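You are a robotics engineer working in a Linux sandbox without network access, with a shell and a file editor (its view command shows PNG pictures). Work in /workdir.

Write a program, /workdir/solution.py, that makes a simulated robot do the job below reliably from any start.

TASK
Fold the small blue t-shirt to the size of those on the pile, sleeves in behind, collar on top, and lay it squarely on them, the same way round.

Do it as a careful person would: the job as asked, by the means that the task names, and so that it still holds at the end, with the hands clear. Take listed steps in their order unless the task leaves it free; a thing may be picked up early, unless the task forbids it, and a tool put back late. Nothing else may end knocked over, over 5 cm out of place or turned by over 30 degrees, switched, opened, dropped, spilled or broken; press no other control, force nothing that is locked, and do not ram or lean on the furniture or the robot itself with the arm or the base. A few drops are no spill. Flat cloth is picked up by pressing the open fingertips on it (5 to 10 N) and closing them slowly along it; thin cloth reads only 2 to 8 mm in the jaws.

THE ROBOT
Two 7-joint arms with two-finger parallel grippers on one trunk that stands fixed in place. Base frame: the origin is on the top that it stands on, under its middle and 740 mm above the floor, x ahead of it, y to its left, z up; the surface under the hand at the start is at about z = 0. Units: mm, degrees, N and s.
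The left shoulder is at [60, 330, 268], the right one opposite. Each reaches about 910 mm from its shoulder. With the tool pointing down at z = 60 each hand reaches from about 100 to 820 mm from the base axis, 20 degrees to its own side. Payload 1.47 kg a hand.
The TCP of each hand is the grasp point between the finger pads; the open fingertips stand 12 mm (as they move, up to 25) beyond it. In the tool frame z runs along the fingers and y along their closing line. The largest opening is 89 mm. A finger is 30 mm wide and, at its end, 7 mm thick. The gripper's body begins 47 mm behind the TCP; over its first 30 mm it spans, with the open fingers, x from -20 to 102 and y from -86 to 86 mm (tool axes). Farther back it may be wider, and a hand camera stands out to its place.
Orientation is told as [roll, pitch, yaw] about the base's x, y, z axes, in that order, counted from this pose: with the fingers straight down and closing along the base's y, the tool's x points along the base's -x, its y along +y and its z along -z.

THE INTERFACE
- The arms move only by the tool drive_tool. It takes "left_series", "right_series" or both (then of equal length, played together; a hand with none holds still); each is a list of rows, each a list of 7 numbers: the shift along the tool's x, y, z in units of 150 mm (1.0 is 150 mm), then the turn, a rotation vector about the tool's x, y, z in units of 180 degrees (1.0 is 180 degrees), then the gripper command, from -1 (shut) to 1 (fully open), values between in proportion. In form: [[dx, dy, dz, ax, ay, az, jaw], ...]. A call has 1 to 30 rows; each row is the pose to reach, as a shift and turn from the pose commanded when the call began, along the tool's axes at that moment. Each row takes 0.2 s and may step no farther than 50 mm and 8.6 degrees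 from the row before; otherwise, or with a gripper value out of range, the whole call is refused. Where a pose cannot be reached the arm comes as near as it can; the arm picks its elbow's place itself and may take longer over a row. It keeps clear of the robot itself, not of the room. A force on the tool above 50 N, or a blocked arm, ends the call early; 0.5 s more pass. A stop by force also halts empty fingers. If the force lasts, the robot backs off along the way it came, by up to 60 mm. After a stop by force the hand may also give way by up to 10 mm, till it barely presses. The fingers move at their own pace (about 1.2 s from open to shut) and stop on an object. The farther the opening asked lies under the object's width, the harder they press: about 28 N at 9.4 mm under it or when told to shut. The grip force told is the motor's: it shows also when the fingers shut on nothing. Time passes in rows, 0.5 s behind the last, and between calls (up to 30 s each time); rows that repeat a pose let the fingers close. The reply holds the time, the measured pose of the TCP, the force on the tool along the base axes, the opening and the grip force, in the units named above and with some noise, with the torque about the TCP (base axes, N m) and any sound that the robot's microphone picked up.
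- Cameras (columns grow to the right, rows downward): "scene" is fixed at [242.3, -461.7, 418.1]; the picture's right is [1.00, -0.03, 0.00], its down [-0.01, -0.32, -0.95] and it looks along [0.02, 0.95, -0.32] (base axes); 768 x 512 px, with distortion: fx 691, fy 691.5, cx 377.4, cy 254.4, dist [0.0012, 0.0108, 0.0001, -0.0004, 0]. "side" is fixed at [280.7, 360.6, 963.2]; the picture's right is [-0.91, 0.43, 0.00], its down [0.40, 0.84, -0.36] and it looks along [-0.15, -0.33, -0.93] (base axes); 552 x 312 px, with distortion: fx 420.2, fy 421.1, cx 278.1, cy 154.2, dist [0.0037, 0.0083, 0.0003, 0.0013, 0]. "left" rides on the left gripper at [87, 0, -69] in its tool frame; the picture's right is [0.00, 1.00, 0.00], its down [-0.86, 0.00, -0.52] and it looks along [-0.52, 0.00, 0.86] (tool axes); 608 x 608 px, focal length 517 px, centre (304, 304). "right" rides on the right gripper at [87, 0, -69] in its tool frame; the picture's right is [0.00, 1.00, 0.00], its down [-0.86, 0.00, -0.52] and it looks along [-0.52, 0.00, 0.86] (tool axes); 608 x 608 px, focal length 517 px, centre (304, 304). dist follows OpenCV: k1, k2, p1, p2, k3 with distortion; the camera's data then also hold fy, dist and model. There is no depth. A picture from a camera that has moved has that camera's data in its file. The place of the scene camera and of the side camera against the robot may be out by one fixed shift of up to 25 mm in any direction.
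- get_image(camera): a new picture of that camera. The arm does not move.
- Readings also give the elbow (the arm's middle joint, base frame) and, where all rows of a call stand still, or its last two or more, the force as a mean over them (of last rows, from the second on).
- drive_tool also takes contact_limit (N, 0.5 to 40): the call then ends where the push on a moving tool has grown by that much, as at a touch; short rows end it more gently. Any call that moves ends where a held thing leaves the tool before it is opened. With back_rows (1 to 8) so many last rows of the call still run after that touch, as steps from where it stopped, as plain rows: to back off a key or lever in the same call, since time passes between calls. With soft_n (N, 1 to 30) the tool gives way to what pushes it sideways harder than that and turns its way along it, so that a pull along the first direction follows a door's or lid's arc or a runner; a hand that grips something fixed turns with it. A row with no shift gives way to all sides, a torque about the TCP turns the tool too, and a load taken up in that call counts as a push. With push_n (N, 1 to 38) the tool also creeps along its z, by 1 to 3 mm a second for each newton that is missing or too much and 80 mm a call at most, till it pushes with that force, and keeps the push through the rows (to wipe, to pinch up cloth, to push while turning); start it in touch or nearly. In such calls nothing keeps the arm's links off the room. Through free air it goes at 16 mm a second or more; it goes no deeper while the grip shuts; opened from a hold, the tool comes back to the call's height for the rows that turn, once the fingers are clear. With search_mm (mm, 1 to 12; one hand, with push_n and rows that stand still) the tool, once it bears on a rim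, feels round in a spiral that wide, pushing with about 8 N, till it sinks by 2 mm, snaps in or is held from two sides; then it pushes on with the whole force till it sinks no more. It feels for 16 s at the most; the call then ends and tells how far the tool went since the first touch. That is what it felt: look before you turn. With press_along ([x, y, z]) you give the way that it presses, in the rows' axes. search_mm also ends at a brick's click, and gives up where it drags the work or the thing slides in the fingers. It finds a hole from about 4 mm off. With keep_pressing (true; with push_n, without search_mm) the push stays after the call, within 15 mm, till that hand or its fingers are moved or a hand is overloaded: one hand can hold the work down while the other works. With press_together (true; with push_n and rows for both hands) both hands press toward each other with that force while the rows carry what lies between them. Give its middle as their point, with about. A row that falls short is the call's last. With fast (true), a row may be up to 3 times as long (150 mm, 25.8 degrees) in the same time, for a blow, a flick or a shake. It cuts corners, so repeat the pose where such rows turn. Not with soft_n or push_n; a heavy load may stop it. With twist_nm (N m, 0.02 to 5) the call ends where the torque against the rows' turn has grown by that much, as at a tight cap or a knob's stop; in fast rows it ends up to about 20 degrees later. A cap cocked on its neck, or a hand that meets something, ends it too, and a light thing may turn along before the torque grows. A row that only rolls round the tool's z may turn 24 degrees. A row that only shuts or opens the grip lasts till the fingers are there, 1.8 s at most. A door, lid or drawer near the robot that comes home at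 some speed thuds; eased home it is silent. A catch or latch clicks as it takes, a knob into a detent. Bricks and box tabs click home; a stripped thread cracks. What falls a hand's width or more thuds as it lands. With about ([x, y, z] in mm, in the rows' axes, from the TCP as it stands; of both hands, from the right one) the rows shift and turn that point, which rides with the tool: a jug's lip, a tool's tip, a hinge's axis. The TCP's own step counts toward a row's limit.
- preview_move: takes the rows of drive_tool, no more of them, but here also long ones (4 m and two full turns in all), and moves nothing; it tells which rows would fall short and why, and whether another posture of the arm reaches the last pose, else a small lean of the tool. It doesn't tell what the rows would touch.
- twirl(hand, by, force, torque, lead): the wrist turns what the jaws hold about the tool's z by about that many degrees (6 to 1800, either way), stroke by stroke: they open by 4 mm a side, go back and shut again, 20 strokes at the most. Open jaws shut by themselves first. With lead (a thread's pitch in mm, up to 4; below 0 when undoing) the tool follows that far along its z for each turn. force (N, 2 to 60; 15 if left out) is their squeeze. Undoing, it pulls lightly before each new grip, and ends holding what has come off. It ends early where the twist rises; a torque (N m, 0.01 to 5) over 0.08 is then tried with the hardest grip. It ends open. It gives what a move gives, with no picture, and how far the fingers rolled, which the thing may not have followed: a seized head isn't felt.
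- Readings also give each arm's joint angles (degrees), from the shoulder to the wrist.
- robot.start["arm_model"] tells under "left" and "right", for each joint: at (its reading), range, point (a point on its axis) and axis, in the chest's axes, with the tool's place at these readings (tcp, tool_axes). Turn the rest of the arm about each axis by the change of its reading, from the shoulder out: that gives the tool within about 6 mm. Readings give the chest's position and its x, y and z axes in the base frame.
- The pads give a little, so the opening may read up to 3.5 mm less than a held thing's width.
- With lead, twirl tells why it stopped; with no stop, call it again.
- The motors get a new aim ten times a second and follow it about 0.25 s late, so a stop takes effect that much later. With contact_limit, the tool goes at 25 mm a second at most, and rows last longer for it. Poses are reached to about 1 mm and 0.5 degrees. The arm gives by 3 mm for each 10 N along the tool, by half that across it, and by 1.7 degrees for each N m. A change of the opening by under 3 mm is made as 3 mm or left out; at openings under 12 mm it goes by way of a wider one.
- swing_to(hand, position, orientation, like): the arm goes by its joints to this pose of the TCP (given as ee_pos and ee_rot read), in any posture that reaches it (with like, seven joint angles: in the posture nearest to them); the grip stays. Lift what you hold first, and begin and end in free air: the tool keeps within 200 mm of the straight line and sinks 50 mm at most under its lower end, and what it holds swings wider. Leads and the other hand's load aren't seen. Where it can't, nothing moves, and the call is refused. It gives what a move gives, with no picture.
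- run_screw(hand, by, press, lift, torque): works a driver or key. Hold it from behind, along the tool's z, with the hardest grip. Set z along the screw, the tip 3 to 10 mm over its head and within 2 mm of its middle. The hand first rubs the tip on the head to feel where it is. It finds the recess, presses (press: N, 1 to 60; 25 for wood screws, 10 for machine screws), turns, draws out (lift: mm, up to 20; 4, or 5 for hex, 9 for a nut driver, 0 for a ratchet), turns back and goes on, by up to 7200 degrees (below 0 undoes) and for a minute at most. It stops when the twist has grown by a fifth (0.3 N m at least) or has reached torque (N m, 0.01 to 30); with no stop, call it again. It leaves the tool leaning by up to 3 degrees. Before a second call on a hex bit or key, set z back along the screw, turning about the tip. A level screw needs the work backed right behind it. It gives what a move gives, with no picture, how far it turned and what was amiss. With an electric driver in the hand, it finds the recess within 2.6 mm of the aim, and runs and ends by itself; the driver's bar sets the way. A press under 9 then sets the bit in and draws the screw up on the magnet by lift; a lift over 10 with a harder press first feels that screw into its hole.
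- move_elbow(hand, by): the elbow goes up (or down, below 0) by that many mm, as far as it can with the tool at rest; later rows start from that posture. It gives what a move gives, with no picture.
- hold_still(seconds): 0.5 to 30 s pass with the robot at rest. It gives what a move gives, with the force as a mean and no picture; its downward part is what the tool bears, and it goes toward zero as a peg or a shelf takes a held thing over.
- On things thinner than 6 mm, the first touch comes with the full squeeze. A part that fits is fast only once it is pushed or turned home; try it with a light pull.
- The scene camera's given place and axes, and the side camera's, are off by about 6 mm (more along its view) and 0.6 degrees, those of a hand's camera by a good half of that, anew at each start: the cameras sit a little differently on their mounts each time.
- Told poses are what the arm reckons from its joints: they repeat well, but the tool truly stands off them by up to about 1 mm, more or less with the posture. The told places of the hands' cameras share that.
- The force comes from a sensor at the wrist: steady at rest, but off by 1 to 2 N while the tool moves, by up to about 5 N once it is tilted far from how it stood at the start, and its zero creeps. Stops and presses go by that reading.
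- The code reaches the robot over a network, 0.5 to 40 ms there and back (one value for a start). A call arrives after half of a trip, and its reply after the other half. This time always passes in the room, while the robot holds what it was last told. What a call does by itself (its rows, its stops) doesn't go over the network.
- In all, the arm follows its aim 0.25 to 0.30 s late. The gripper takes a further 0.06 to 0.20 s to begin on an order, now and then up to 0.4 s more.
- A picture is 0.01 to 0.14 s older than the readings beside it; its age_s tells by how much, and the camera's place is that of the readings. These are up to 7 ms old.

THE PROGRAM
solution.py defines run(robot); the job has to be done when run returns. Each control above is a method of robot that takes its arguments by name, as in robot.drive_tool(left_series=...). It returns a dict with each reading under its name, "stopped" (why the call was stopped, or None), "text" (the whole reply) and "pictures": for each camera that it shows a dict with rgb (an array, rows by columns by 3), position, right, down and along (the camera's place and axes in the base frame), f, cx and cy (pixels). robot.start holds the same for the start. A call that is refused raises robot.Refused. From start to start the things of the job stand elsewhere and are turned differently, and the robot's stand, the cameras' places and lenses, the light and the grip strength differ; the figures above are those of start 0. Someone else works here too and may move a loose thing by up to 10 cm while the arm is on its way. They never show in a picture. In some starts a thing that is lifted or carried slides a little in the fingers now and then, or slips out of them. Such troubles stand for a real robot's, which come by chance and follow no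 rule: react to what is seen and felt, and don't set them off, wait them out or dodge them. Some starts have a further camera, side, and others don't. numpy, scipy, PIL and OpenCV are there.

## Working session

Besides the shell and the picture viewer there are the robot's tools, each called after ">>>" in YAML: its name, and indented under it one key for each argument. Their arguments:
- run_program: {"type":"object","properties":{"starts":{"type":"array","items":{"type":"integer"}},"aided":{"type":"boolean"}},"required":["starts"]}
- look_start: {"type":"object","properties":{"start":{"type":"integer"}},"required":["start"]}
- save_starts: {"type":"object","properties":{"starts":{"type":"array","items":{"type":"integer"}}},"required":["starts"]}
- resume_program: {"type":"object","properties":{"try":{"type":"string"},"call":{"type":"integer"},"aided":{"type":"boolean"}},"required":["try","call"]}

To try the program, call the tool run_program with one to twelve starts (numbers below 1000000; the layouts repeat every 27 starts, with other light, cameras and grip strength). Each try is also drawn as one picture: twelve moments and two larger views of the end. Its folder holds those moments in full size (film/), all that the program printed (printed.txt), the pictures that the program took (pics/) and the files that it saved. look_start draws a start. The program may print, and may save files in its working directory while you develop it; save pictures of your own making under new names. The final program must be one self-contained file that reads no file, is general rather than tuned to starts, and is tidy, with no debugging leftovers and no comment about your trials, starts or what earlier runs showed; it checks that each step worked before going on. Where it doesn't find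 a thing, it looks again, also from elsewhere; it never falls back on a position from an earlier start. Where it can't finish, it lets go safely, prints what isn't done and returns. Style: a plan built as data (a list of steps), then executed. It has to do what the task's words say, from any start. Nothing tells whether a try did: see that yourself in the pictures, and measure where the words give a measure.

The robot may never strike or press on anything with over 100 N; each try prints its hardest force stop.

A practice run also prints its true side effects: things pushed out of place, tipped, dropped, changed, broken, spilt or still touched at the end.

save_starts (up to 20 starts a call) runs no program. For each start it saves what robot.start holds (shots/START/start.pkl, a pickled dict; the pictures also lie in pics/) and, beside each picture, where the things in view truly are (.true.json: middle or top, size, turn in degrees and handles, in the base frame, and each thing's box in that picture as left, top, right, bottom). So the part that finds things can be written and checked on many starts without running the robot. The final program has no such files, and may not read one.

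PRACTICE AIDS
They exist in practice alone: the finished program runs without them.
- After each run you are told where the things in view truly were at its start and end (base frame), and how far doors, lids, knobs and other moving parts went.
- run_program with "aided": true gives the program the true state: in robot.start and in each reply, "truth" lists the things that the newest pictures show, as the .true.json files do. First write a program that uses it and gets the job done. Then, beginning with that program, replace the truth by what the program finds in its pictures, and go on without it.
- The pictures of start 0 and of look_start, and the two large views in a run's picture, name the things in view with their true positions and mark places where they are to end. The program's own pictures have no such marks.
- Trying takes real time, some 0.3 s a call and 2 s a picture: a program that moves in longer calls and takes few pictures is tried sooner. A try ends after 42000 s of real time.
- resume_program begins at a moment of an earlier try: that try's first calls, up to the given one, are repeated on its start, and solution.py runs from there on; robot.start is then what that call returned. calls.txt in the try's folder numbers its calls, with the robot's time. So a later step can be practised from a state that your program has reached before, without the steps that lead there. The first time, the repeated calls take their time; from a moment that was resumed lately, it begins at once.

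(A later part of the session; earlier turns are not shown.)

```bash
cd /workdir && ls runs/ | tail -14 && ls runs/024_start168 runs/024_start168/pics | head -80 && cat stg.py
```

```text
023_start560
023_start582
024_start167
024_start168
024_start169
024_start170
024_start172
024_start173
024_start174
024_start175
024_start176
024_start178
024_start191
024_start193
runs/024_start168:
calls.txt
film
film.png
pics
printed.txt
solution.py

runs/024_start168/pics:
000_left.json
000_left.png
000_right.json
000_right.png
000_scene.json
000_scene.png
000_side.json
000_side.png
002_left.json
002_left.png
003_right.json
003_right.png
005_left.json
005_left.png
009_right.json
009_right.png
012_right.json
012_right.png
015_left.json
015_left.png
037_left.json
037_left.png
060_left.json
060_left.png
075_left.json
075_left.png
091_left.json
091_left.png
106_left.json
106_left.png
122_left.json
122_left.png
125_left.json
125_left.png
140_left.json
140_left.png
143_right.json
143_right.png
162_right.json
162_right.png
"""stg.py RUN first last scale starts...: the shirt after each step in its own metric crop (rows = starts)"""
import sys,glob,pickle
exec(open('/workdir/base.py').read())
def crop(P,c,half,s,z=6,ang=0):
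    v,u=np.indices((int(2*half[0]*s),int(2*half[1]*s)))
    xy=c+turned(np.dstack([half[0]-v/s,half[1]-u/s]),ang)
    im=cv2.remap(P['rgb'],project(P,np.dstack([xy,u*0+z])).astype(np.float32),None,cv2.INTER_CUBIC)
    im=(255*np.clip(im/255.*1.3,0,1)**0.85).astype(np.uint8)
    for t in P.get('truth') or []:
        if t['name'].startswith('small'):
            for p,l in zip(t['own_corners']+[t['neck']],'hHsSN'):
                d=turned(np.array(p[:2])-c,-ang); q=(int((half[1]-d[1])*s),int((half[0]-d[0])*s)); cv2.circle(im,q,2,(255,255,0),-1); cv2.putText(im,l,(q[0]+3,q[1]),0,0.4,(255,255,0),1)
    return im
def centre(P):
    b,br=blueness(P['rgb'],1); m=((b>0.1)&~FINGERS&(br>25)).astype(np.uint8); l,n=ndimage.label(cv2.morphologyEx(m,cv2.MORPH_OPEN,disc(3)))
    i=min(range(1,n+1),key=lambda i:norm(np.array(ndimage.center_of_mass(l==i))-304)+(1e3 if (l==i).sum()<4000 else 0)); pts=on_plane(P,np.argwhere(l==i)[:,::-1],5); return (pts.min(0)+pts.max(0))/2
if __name__=='__main__':
    run,a,b,s=sys.argv[1],int(sys.argv[2]),int(sys.argv[3]),float(sys.argv[4]); rows=[]
    for st in sys.argv[5:]:
        fs=sorted(glob.glob(f'/workdir/runs/{run}_start{st}/v_*find_shirt*'))[a:b]; ims=[]
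        for f in fs:
            P=pickle.load(open(f,'rb')); im=crop(P,centre(P),(255,255),s); cv2.putText(im,f"{st} #{f.split('/')[-1][2:5]}",(4,14),0,0.5,(255,0,0),1); ims.append(im)
        ims+=[np.zeros((int(510*s),int(510*s),3),np.uint8)]*(b-a-len(ims)); rows.append(np.hstack(ims))
    cv2.imwrite('/workdir/tmp/s.png',np.vstack(rows)[...,::-1])
```

```bash
cd /workdir && sed -n 1,520p solution.py
```

```text
"""Folds the small t-shirt and lays it on the pile.

The shirt is lifted by two ends and trailed out face down, its sides and sleeves are turned over onto its back, the hem is
brought up to the shoulders, and the packet is laid over onto the pile, which turns its collar up. Every step looks with a
hand's camera before and after it acts; where one goes wrong, the shirt is spread out anew.
"""

import re
from itertools import combinations, permutations, product

import cv2
import numpy as np
from scipy import ndimage
from scipy.optimize import least_squares
from scipy.spatial import cKDTree
from scipy.spatial.transform import Rotation

HANDS = ("left", "right")
SIDE = {"left": 1, "right": -1}
OTHER = {"left": "right", "right": "left"}
TOOL_DOWN = np.diag([-1.0, 1.0, -1.0])
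CAMERA_IN_TOOL = np.array([87.0, 0.0, -69.0])
CAMERA_SLANT = 31.1
OPEN = 89.0
BASES = {"left": np.array([60.0, 330.0, 268.0]), "right": np.array([60.0, -330.0, 268.0])}


def norm(v):
    return np.linalg.norm(v, axis=-1)


def unit(v):
    return v / np.maximum(norm(v)[..., None], 1e-9)


def heading(v):
    v = np.asarray(v, float)
    return np.degrees(np.arctan2(v[..., 1], v[..., 0]))


def toward(angle):
    return np.stack([np.cos(np.radians(angle)), np.sin(np.radians(angle))], -1)


def wrap(angle):
    return (angle + 180.0) % 360.0 - 180.0


def turned(v, angle):
    c, s = toward(angle)
    return np.asarray(v, float) @ np.array([[c, s], [-s, c]])


# A pose is [x, y, z, spin, lean x, lean y, opening]: spin is the heading of the hand's camera
# side, lean the angle from straight down times the way that the fingers point.

def pose(xy, z, spin, lean=(0, 0), opening=0.0):
    return np.array([xy[0], xy[1], z, spin, lean[0], lean[1], opening], float)


def changed(p, xy=None, z=None, spin=None, lean=None, opening=None):
    p = p.copy()
    for where, value in ((slice(0, 2), xy), (2, z), (3, spin), (slice(4, 6), lean), (6, opening)):
        if value is not None:
            p[where] = value
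    return p


def axes_of(poses):
    """The tool's axes as columns, for one pose or an array of them."""
    flat = np.radians(np.reshape(poses, (-1, 7)))
    zero = np.zeros(len(flat))
    lean = Rotation.from_rotvec(np.c_[flat[:, 5], -flat[:, 4], zero])
    spin = Rotation.from_rotvec(np.c_[zero, zero, flat[:, 3] + np.pi])
    return ((lean * spin).as_matrix() @ TOOL_DOWN).reshape(np.shape(poses)[:-1] + (3, 3))


def bearing(hand, xy):
    return heading(np.asarray(xy)[..., :2] - BASES[hand][:2])


def eye(position, spin, pitch):
    """Pose that puts the camera at position, looking pitch degrees from straight down, over the fingers."""
    p = pose((0, 0), 0, spin, toward(spin) * (CAMERA_SLANT - pitch), OPEN)
    p[:3] = np.asarray(position, float) - axes_of(p) @ CAMERA_IN_TOOL
    return p


PARKED = {hand: pose((310, 330 * SIDE[hand]), 480, 0, opening=OPEN) for hand in HANDS}
PARKED_JOINTS = [0, -34, 0, 105, 0, 110, 0]


class Setback(Exception):
    """A step did not work out; the shirt has to be spread out anew."""


class Miss(Exception):
    """The hands did not get to the cloth or caught none; the step can be tried again."""


class Arms:
    """Moves the hands through poses and keeps what was last commanded."""

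    def __init__(self, robot):
        self.robot = robot
        self.reply = robot.start
        self.at = {}
        for hand in HANDS:
            opening = self.opening(hand)
            self.at[hand] = pose((0, 0), 0, 0, opening=0.0 if opening < 12 else opening)
            self.adopt(hand)

    def opening(self, hand):
        return self.reply[hand + "_opening"]

    def force(self, hand):
        return np.array(self.reply[hand + "_ft_force"])

    def position(self, hand):
        return np.array(self.reply[hand + "_ee_pos"], float)

    def adopt(self, hand):
        """Takes the measured pose as the commanded one."""
        turn = Rotation.from_euler("xyz", self.reply[hand + "_ee_rot"], degrees=True).as_matrix()
        z = (turn @ TOOL_DOWN)[:, 2]
        lean = unit(z[:2]) * np.degrees(np.arccos(np.clip(-z[2], -1, 1)))
        upright = cv2.Rodrigues(np.radians([-lean[1], lean[0], 0.0]))[0] @ turn
        place = self.position(hand)
        if self.force(hand)[2] > 3:
            place[2] -= 0.3 * self.force(hand)[2]
        wound = bearing(hand, place) + SIDE[hand] * self.reply[hand + "_joint angles"][6]
        spin = wound + wrap(heading(upright[:, 0]) + 180 - wound)
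        self.at[hand] = pose(place, place[2], spin, lean, self.at[hand][6])

    def rows(self, paths, step, turn):
        """Cuts the paths, which pass their way points together, into rows."""
        last = {h: self.at[h] for h in paths}
        rows = {h: [] for h in paths}
        for k in range(max(map(len, paths.values()))):
            goal = {h: path[min(k, len(path) - 1)] for h, path in paths.items()}
            count = 1
            for h in paths:
                d = goal[h] - last[h]
                angle = np.hypot(d[3], np.linalg.norm(d[4:6]))
                while True:
                    count = max(count, int(np.ceil(max(np.linalg.norm(d[:3]) / step, angle / turn) - 1e-6)))
                    frames = axes_of(np.linspace(last[h], goal[h], count + 1))
                    cosine = min(np.trace(a.T @ b) for a, b in zip(frames, frames[1:])) / 2 - 0.5
                    if cosine > np.cos(np.radians(turn + 0.2)):
                        break
                    count += 1
            for h in paths:
                rows[h] += [last[h] + (goal[h] - last[h]) * i / count for i in range(1, count + 1)]
            last = goal
        return rows

    def series(self, rows, winding=False):
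        """Poses as the rows of one call; winding counts their turns on past a half turn."""
        series = {}
        for hand, poses in rows.items():
            poses, frame = np.array(poses), axes_of(self.at[hand])
            turns = Rotation.from_matrix(frame.T @ axes_of(poses)).as_rotvec() / np.pi
            for i in range(1, len(turns) if winding else 0):
                turns[i] = min((turns[i], turns[i] - 2 * unit(turns[i])), key=lambda turn: norm(turn - turns[i - 1]))
            jaws = np.clip(2 * poses[:, 6] / OPEN - 1, -1, 1)
            series[hand + "_series"] = np.c_[(poses[:, :3] - self.at[hand][:3]) @ frame / 150, turns, jaws].tolist()
        return series

    def shortfall(self, paths):
        """By how many mm and degrees the robot expects to fall short of the paths."""
        rows = {h: poses[:30] for h, poses in self.rows(paths, 600.0, 70.0).items()}
        try:
            text = self.robot.preview_move(**self.series(rows, winding=True))["text"]
        except self.robot.Refused:
            return 0.0
        figures = re.findall(r"short by ([\d.]+) mm and ([\d.]+) degrees", text)
        return max([float(mm) + float(degrees) for mm, degrees in figures], default=50.0 * ("fall short" in text))

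    def go(self, paths, step=48.0, turn=8.2, **options):
        """Plays the paths (hand: pose or list of poses); returns why it stopped early, or None."""
        rows = self.rows({h: p if isinstance(p, list) else [p] for h, p in paths.items()}, step, turn)
        for first in range(0, len(next(iter(rows.values()))), 30):
            part = {hand: poses[first:first + 30] for hand, poses in rows.items()}
            try:
                self.reply = self.robot.drive_tool(**self.series(part), **options)
            except self.robot.Refused as refusal:
                return str(refusal)
            stopped = self.reply["stopped"]
            for hand, poses in part.items():
                self.at[hand] = poses[-1].copy()
                short = f"{hand} hand out of reach" in self.reply["text"]
                if stopped or short or "push_n" in options or norm(self.at[hand][:3] - self.position(hand)) > 8:
                    self.adopt(hand)
            if stopped:
                return stopped
        return None

    def parked(self, hand):
        return norm(self.position(hand) - PARKED[hand][:3]) < 15

    def straighten(self, hand):
        """Swings an arm into its parked posture if it has got stuck on the way or holds its elbow out of line."""
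        joints = self.reply[hand + "_joint angles"]
        if self.parked(hand) and abs(self.reply[hand + "_elbow"][1] - BASES[hand][1]) < 45 and joints[5] > 0:
            return
        try:
            self.reply = self.robot.swing_to(hand=hand, position=PARKED[hand][:3].tolist(), orientation=[0, 0, 180],
                                             like=PARKED_JOINTS)
        except self.robot.Refused:
            return
        self.adopt(hand)

    def picture(self, camera):
        return self.robot.get_image(camera=camera)["pictures"][camera]


def project(picture, points):
    d = np.asarray(points, float) - picture["position"]
    depth = np.maximum(d @ picture["along"], 1e-3)
    return np.stack([picture["cx"] + picture["f"] * (d @ picture["right"]) / depth,
                     picture["cy"] + picture["f"] * (d @ picture["down"]) / depth], -1)


def finger_shade():
    mask = np.zeros((608, 608), np.uint8)
    left = np.array([[0, 445], [30, 383], [92, 383], [128, 495], [92, 608], [0, 608]])
    cv2.fillPoly(mask, [left, np.array([[608, 445], [572, 383], [490, 383], [457, 490], [495, 608], [608, 608]])], 1)
    return mask.astype(bool)


FINGERS = finger_shade()


def disc(radius):
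    return cv2.getStructuringElement(cv2.MORPH_ELLIPSE, (2 * radius + 1, 2 * radius + 1))


def blueness(rgb, blur):
    smooth = cv2.GaussianBlur(rgb.astype(np.float32), (0, 0), blur)
    return (smooth[..., 2] - smooth[..., 0]) / (smooth[..., 2] + smooth[..., 0] + 12), smooth.max(2)


# The table is mapped in square cells; rows run along x and columns along y.

CELL = 2.0
GRID_ORIGIN = np.array([-100.0, -900.0])
GRID_SHAPE = (500, 900)


def cells(xy):
    """Map pixels (column, row) of places on the table."""
    return ((np.asarray(xy, float) - GRID_ORIGIN) / CELL)[..., ::-1]


def places(pixels):
    return np.asarray(pixels, float)[..., ::-1] * CELL + GRID_ORIGIN


GRID = places(np.dstack(np.indices(GRID_SHAPE)[::-1]))


def sample(grid, xy):
    where = np.moveaxis(cells(xy)[..., ::-1], -1, 0)
    return ndimage.map_coordinates(grid, where.reshape(2, -1), order=1, mode="nearest").reshape(where.shape[1:])


def filled(polygon):
    mask = np.zeros(GRID_SHAPE, np.uint8)
    cv2.fillPoly(mask, [np.round(cells(polygon) * 8).astype(np.int32)], 1, shift=3)
    return mask.astype(bool)


def depth_in(mask):
    """Distance to the mask's edge, below zero outside of it."""
    inside, outside = (cv2.distanceTransform(m.astype(np.uint8), cv2.DIST_L2, 5) for m in (mask, ~mask))
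    return np.where(mask, inside - 0.5, 0.5 - outside) * CELL


def patches(mask, least):
    """The connected parts of at least that area, largest first."""
    labels, _ = ndimage.label(mask)
    areas = np.bincount(labels.ravel())[1:] * CELL ** 2
    return [labels == i + 1 for i in np.argsort(-areas) if areas[i] >= least]


class View:
    """A picture as a map of the plane at height z."""

    def __init__(self, picture, z):
        self.picture = picture
        self.eye = np.asarray(picture["position"], float)
        uv = np.clip(project(picture, np.dstack([GRID, np.full(GRID_SHAPE, z)])), -50, 700).astype(np.float32)
        clear = cv2.erode((~FINGERS).astype(np.uint8), disc(2), borderValue=0)
        self.rgb = cv2.remap(picture["rgb"], uv, None, cv2.INTER_LINEAR, borderMode=cv2.BORDER_REPLICATE)
        self.seen = cv2.remap(clear, uv, None, cv2.INTER_NEAREST).astype(bool)
        blue, self.bright = blueness(self.rgb, 0.6)
        wood = blue[self.seen & (blue < -0.08)]
        self.blue = blue - (np.median(wood) if len(wood) else -0.25)
        self.cloth = self.find_cloth()

    def find_cloth(self):
        bluish = (self.blue > 0.25) & (self.bright > 8) & self.seen
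        labels, count = ndimage.label(cv2.morphologyEx(bluish.astype(np.uint8), cv2.MORPH_OPEN, disc(1)))
        index = np.arange(count + 1)
        dyed = ndimage.sum(self.blue > 0.37, labels, index) > np.maximum(150, 0.4 * np.bincount(labels.ravel()))
        dyed[0] = False
        return ndimage.binary_fill_holes(dyed[labels])

    def logo(self, patch):
        """Where the pale print shows on a patch of cloth."""
        inner = depth_in(patch) > 5
        if not inner.any():
            return inner
        pale = (self.bright > 1.3 * np.median(self.bright[patch])) & (self.blue < 0.7 * np.median(self.blue[patch]))
        return cv2.morphologyEx((inner & pale).astype(np.uint8), cv2.MORPH_OPEN, disc(1)).astype(bool)

    def whole(self, patch):
        return not (cv2.dilate(patch.astype(np.uint8), disc(2)).astype(bool) & ~self.seen).any()

    def edges(self):
        shade = np.log(cv2.GaussianBlur(self.rgb.astype(np.float32), (0, 0), 1.3) + 10)
        slope = np.hypot(*np.gradient(shade, axis=(0, 1))).max(2)
        return slope > 0.06

    def creases(self):
        shade = np.log(cv2.GaussianBlur(self.rgb.sum(2).astype(np.float32), (0, 0), 1.2) + 20)
        return np.hypot(*np.gradient(shade)) > 0.05


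def outline(mask, spacing=3.0):
    """Evenly spaced points round the largest patch, counter-clockwise."""
    contours = cv2.findContours(mask.astype(np.uint8), cv2.RETR_EXTERNAL, cv2.CHAIN_APPROX_NONE)[0]
    contour = places(max(contours, key=cv2.contourArea)[:, 0])
    return resample(ndimage.gaussian_filter1d(contour, 1.0, axis=0, mode="wrap"), spacing)


def resample(polygon, spacing):
    if cv2.contourArea(polygon.astype(np.float32), oriented=True) < 0:
        polygon = polygon[::-1]
    ring = np.vstack([polygon, polygon[:1]])
    run = np.r_[0, np.cumsum(np.linalg.norm(np.diff(ring, axis=0), axis=1))]
    at = np.linspace(0, run[-1], int(run[-1] / spacing), endpoint=False)
    return np.stack([np.interp(at, run, ring[:, 0]), np.interp(at, run, ring[:, 1])], 1)


def tips(ring, arm=11, widest=135):
    """The outline's outward corners, sharpest first: (place, inward direction, angle)."""
    a, b = np.roll(ring, arm, 0) - ring, np.roll(ring, -arm, 0) - ring
    angle = np.degrees(np.arctan2(b[:, 0] * a[:, 1] - b[:, 1] * a[:, 0], (a * b).sum(1))) % 360
    sharp = (angle == ndimage.minimum_filter1d(angle, 2 * arm - 3, mode="wrap")) & (angle < widest)
    found = [(ring[i], unit(unit(a[i]) + unit(b[i])), angle[i]) for i in np.flatnonzero(sharp)]
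    return sorted(found, key=lambda tip: tip[2])


def merged(views, layers):
    """Takes each cell from the view that sees it most squarely."""
    distance = [np.where(v.seen, np.linalg.norm(GRID - v.eye[:2], axis=2), 1e6) for v in views]
    return np.choose(np.argmin(distance, axis=0), layers) & (np.min(distance, axis=0) < 1e6)


def bare_top(views, cloth):
    """The table top that lies open round the cloth, and under it.

    Thin marks on it are grain or shadows, which are broadest next to the trunk."""
    blocked = merged(views, [v.edges() for v in views]) | ~np.any([v.seen for v in views], axis=0)
    blocked &= depth_in(np.any([v.cloth for v in views], axis=0)) < -35
    wide = depth_in(~blocked) > 30
    labels, _ = ndimage.label(wide)
    depth = depth_in(labels == np.bincount(labels[cloth & wide]).argmax())
    return (depth_in(depth > -38) > 8) | ((depth_in(depth > -58) > 28) & (norm(GRID) < 220))


# An arm is a chain of balls: column, upper arm, forearm, wrist, gripper, camera and fingers.

COLUMN = np.array([[0.0, 0.0, -210.0], [0.0, 0.0, -110.0], [0.0, 0.0, 0.0]])
HAND_BALLS = np.array([[0, 0, -247], [0, 0, -170], [0, 0, -100], [0, 40, -60], [0, -40, -60], [80, 0, -75], [0, 0, 0]], float)
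RADII = np.array([62, 55, 72, 65, 65, 65, 55, 50, 52, 48, 45, 45, 30, 30, 28, 22], float)
MAST = np.array([[0.0, 0.0, 40.0], [0.0, 0.0, 110.0], [-40.0, 0.0, 250.0], [-60.0, 0.0, 400.0]])
TRUNK = np.vstack([BASES["left"] + COLUMN, BASES["right"] + COLUMN, MAST])
TRUNK_RADII = np.array([78, 72, 72] * 2 + [55] * 4, float)
FINGERTIP = 24.0
AMPLE = 25.0
JAWS, PARTED, BRUSH = 42.0, 30.0, 36.0
LEANS = np.vstack([[0, 0]] + [size * toward(np.arange(0, 360, 45)) for size in (13, 27, 42)])
MORE_LEANS = np.vstack([[0, 0]] + [size * toward(np.arange(0, 360, 30)) for size in (10, 20, 31, 43, 55, 67, 78)])


def arm_balls(hand, poses):
    """Middles of the balls, and the distance from the shoulder to the wrist."""
    axes, shoulder = axes_of(poses), BASES[hand]
    lower = poses[..., None, :3] + HAND_BALLS @ np.swapaxes(axes, -1, -2)
    z, reach = axes[..., 2], lower[..., 0, :] - shoulder
    reach = reach - 76 * unit(reach - z * (reach * z).sum(-1, keepdims=True))
    span, line = norm(reach), unit(reach)
    along = np.clip((span ** 2 + 298 ** 2 - 351 ** 2) / (2 * span + 1e-6), -297, 297)[..., None]
    elbow = along * line + np.sqrt(298 ** 2 - along ** 2) * unit([0, 0, 1] - line * line[..., 2:])
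    links = [elbow * t for t in (0.35, 0.7, 1)] + [elbow + (reach - elbow) * t for t in (0.33, 0.66, 1)]
    column = np.broadcast_to(COLUMN, lower.shape[:-2] + COLUMN.shape)
    return np.concatenate([shoulder + column, shoulder + np.stack(links, -2), lower], -2), span


def gap(a, a_radii, b, b_radii):
    squared = (a * a).sum(-1)[..., None] + (b * b).sum(-1)[..., None, :] - 2 * a @ np.swapaxes(b, -1, -2)
    return (np.sqrt(np.maximum(squared, 0)) - a_radii[:, None] - b_radii).min((-1, -2))


def arms_apart(poses):
    """The room between the two arms."""
    left, right = (arm_balls(hand, poses[hand])[0] for hand in HANDS)
    return gap(left, RADII, right, RADII)


def shared(*paths):
    """The ways of sharing one or two paths out to the hands."""
    return [dict(zip(hands, paths)) for hands in permutations(HANDS, len(paths))]


class Room:
    """Where the table top is free, and how well the arms fit over it."""

    def __init__(self, top, pile, pile_height):
        rows = np.flatnonzero(top.sum(1) > 100)
        self.wall = GRID[rows[-1], 0, 0] + 10
        self.on_top, self.free = depth_in(top), depth_in(top & ~pile)
        self.off_pile, self.pile_height = -depth_in(pile), pile_height
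        self.clear_of_tall = depth_in(top | (GRID[..., 0] < self.wall - 170)) + 10

    def ease(self, hand, poses):
        """Room to spare for one arm, in mm, and its balls."""
        balls, span = arm_balls(hand, poses)
        lower, radii = balls[..., 8:, :], RADII[8:]
        xy, z = lower[..., :2], lower[..., 2]
        things = [np.maximum(sample(self.free, xy) + 8, z - 55), np.maximum(sample(self.clear_of_tall, xy), z - 220),
                  self.wall - 10 - lower[..., 0], np.maximum(sample(self.off_pile, xy), z - self.pile_height) - 6]
        fingers = poses[..., None, :3] + (poses[..., 6, None, None] / 2 + 7) * axes_of(poses)[..., None, :, 1] * [[1], [-1]]
        beside = np.maximum(sample(self.on_top, fingers[..., :2]), fingers[..., 2] - 65) - 13
        limits = [636 - span, 0.4 * (span - 140), 3 * (np.min(things, axis=0) - radii).min(-1), 3 * beside.min(-1),
                  3 * (z - radii - 15)[..., :-1].min(-1), gap(lower, radii, TRUNK, TRUNK_RADII)]
        return np.min(limits, axis=0), balls

    def ease_of_both(self, poses):
        (left, left_balls), (right, right_balls) = (self.ease(hand, poses[hand]) for hand in HANDS)
        return np.minimum(np.minimum(left, right), gap(left_balls, RADII, right_balls, RADII))

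    def ease_along(self, paths):
        """The least room to spare on the way through these poses."""
        poses = {h: np.vstack([np.linspace(a, b, 8) for a, b in zip(path, path[1:])]) for h, path in paths.items()}
        return (self.ease_of_both(poses) if len(poses) == 2 else self.ease(*next(iter(poses.items())))[0]).min()

    def windings(self, hand, paths):
        """The spins that a hand may begin its path with, half a turn apart; the one that suits wrist and camera comes first."""
        path = np.array(paths[hand])
        out = bearing(hand, path)

        def trouble(spins):
            camera = path[:, :2] + 90 * toward(spins)
            crowded = max(150 - norm(camera[:, None] - TRUNK[[0, 3, 6], :2]).min(), camera[:, 0].max() + 60 - self.wall, 0)
            if len(paths) == 2:
                crowded += max(300 - norm(camera - np.array(paths[OTHER[hand]])[:, :2]).min(), 0) / 3
            return max(np.abs(spins - out).max() - 160, 0) + 0.3 * crowded + 0.02 * np.abs(spins - out).max()
        either = [min((path[:, 3] + 360 * k + half for k in range(-2, 3)), key=trouble) for half in (0, 180)]
        return [spins[0] for spins in sorted(either, key=trouble)]

    def fit(self, paths, spins=None, pinch=True, leans=LEANS, twisting=0.0):
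        """Turns paths of the fingertips into paths of the hands, leaned as far as they need to be.

        At a pinch, the first point, both fingers have to stand level; twisting is the price of a degree of lean along the
        pinched fold at the end. Returns the room to spare and the paths."""
        options, ease, balls, strain = {}, {}, {}, 0
        for hand, path in paths.items():
            path = np.array(path)
            first = spins[hand] if spins else self.windings(hand, paths)[0]
            wanted, out = path[:, 3] + 180 * np.round((first - path[0, 3]) / 180), bearing(hand, path)
            path[:, 3] = np.clip(wanted, out - 162, out + 162)
            strain = max(strain, np.abs(wanted - path[:, 3]).max())
            poses = np.repeat(path[:, None], len(leans), 1)
            poses[..., 4:6] += leans
            if pinch:
                poses[0, :, 4:6] = path[0, 4:6] + np.linspace(-30, 30, len(leans))[:, None] * toward(path[0, 3])
                poses[0, :, 6] = JAWS
            axes = axes_of(poses)
            poses[..., :3] -= FINGERTIP * axes[..., 2]
            poses[..., 2] += 15 * np.abs(axes[..., 2, 0]) + (7 + poses[..., 6] / 2) * np.abs(axes[..., 2, 1])
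            options[hand] = poses
            ease[hand], balls[hand] = self.ease(hand, poses)
        cost = {h: 0.25 * norm(options[h][..., 4:6] - np.array(paths[h])[:, None, 4:6]) for h in paths}
        for hand in paths:
            cost[hand][0] *= 2 if pinch else 1
            cost[hand][-2:] += twisting * np.abs(leans @ toward(paths[hand][-1][3]))
        if len(paths) == 2:
            spare = np.minimum(np.minimum(ease["left"][:, :, None], ease["right"][:, None]),
                               gap(balls["left"][:, :, None], RADII, balls["right"][:, None], RADII))
            merit = np.minimum(spare, AMPLE) - cost["left"][:, :, None] - cost["right"][:, None]
            picks = dict(zip(HANDS, np.divmod(merit.reshape(len(merit), -1).argmax(1), len(leans))))
        else:
            (hand,) = paths
            merit = np.minimum(ease[hand], AMPLE) - cost[hand]
            picks = {hand: merit.argmax(1)}
        fitted = {h: [poses[i] for poses, i in zip(options[h], picks[h])] for h in paths}
        worst = min(merit.reshape(len(merit), -1).max(1).min(), self.ease_along(fitted) + 8)
        crossing = max(r[1] - l[1] for l, r in zip(paths["left"], paths["right"])) if len(paths) == 2 else 0
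        return worst - max(strain - 10, 0) - 0.2 * max(crossing - 100, 0), fitted

    def best_fit(self, *paths):
        """Fits one or two fingertip paths to the hands that they suit better."""
        return max((self.fit(share) for share in shared(*paths)), key=lambda fitted: fitted[0])

    def ways(self, shares, **options):
        """All fits of these shares of the work, with each hand turned either way round; the roomiest comes first."""
        ways = []
        for paths in shares:
            windings = {hand: self.windings(hand, paths) for hand in paths}
            for picks in product((0, 1), repeat=len(paths)):
                spare, fitted = self.fit(paths, {h: windings[h][pick] for h, pick in zip(paths, picks)}, **options)
                ways.append((spare - 3 * sum(picks), fitted))
        return sorted(ways, key=lambda way: -way[0])

    def site(self, footprint, merit, angle, near):
        """The frame, turned about by angle and not far from near, where the footprint lies free and merit(frame) is best."""
        centres, middle = np.array(list(product(range(120, 740, 30), range(-420, 560, 30))), float), footprint.mean(0)
```

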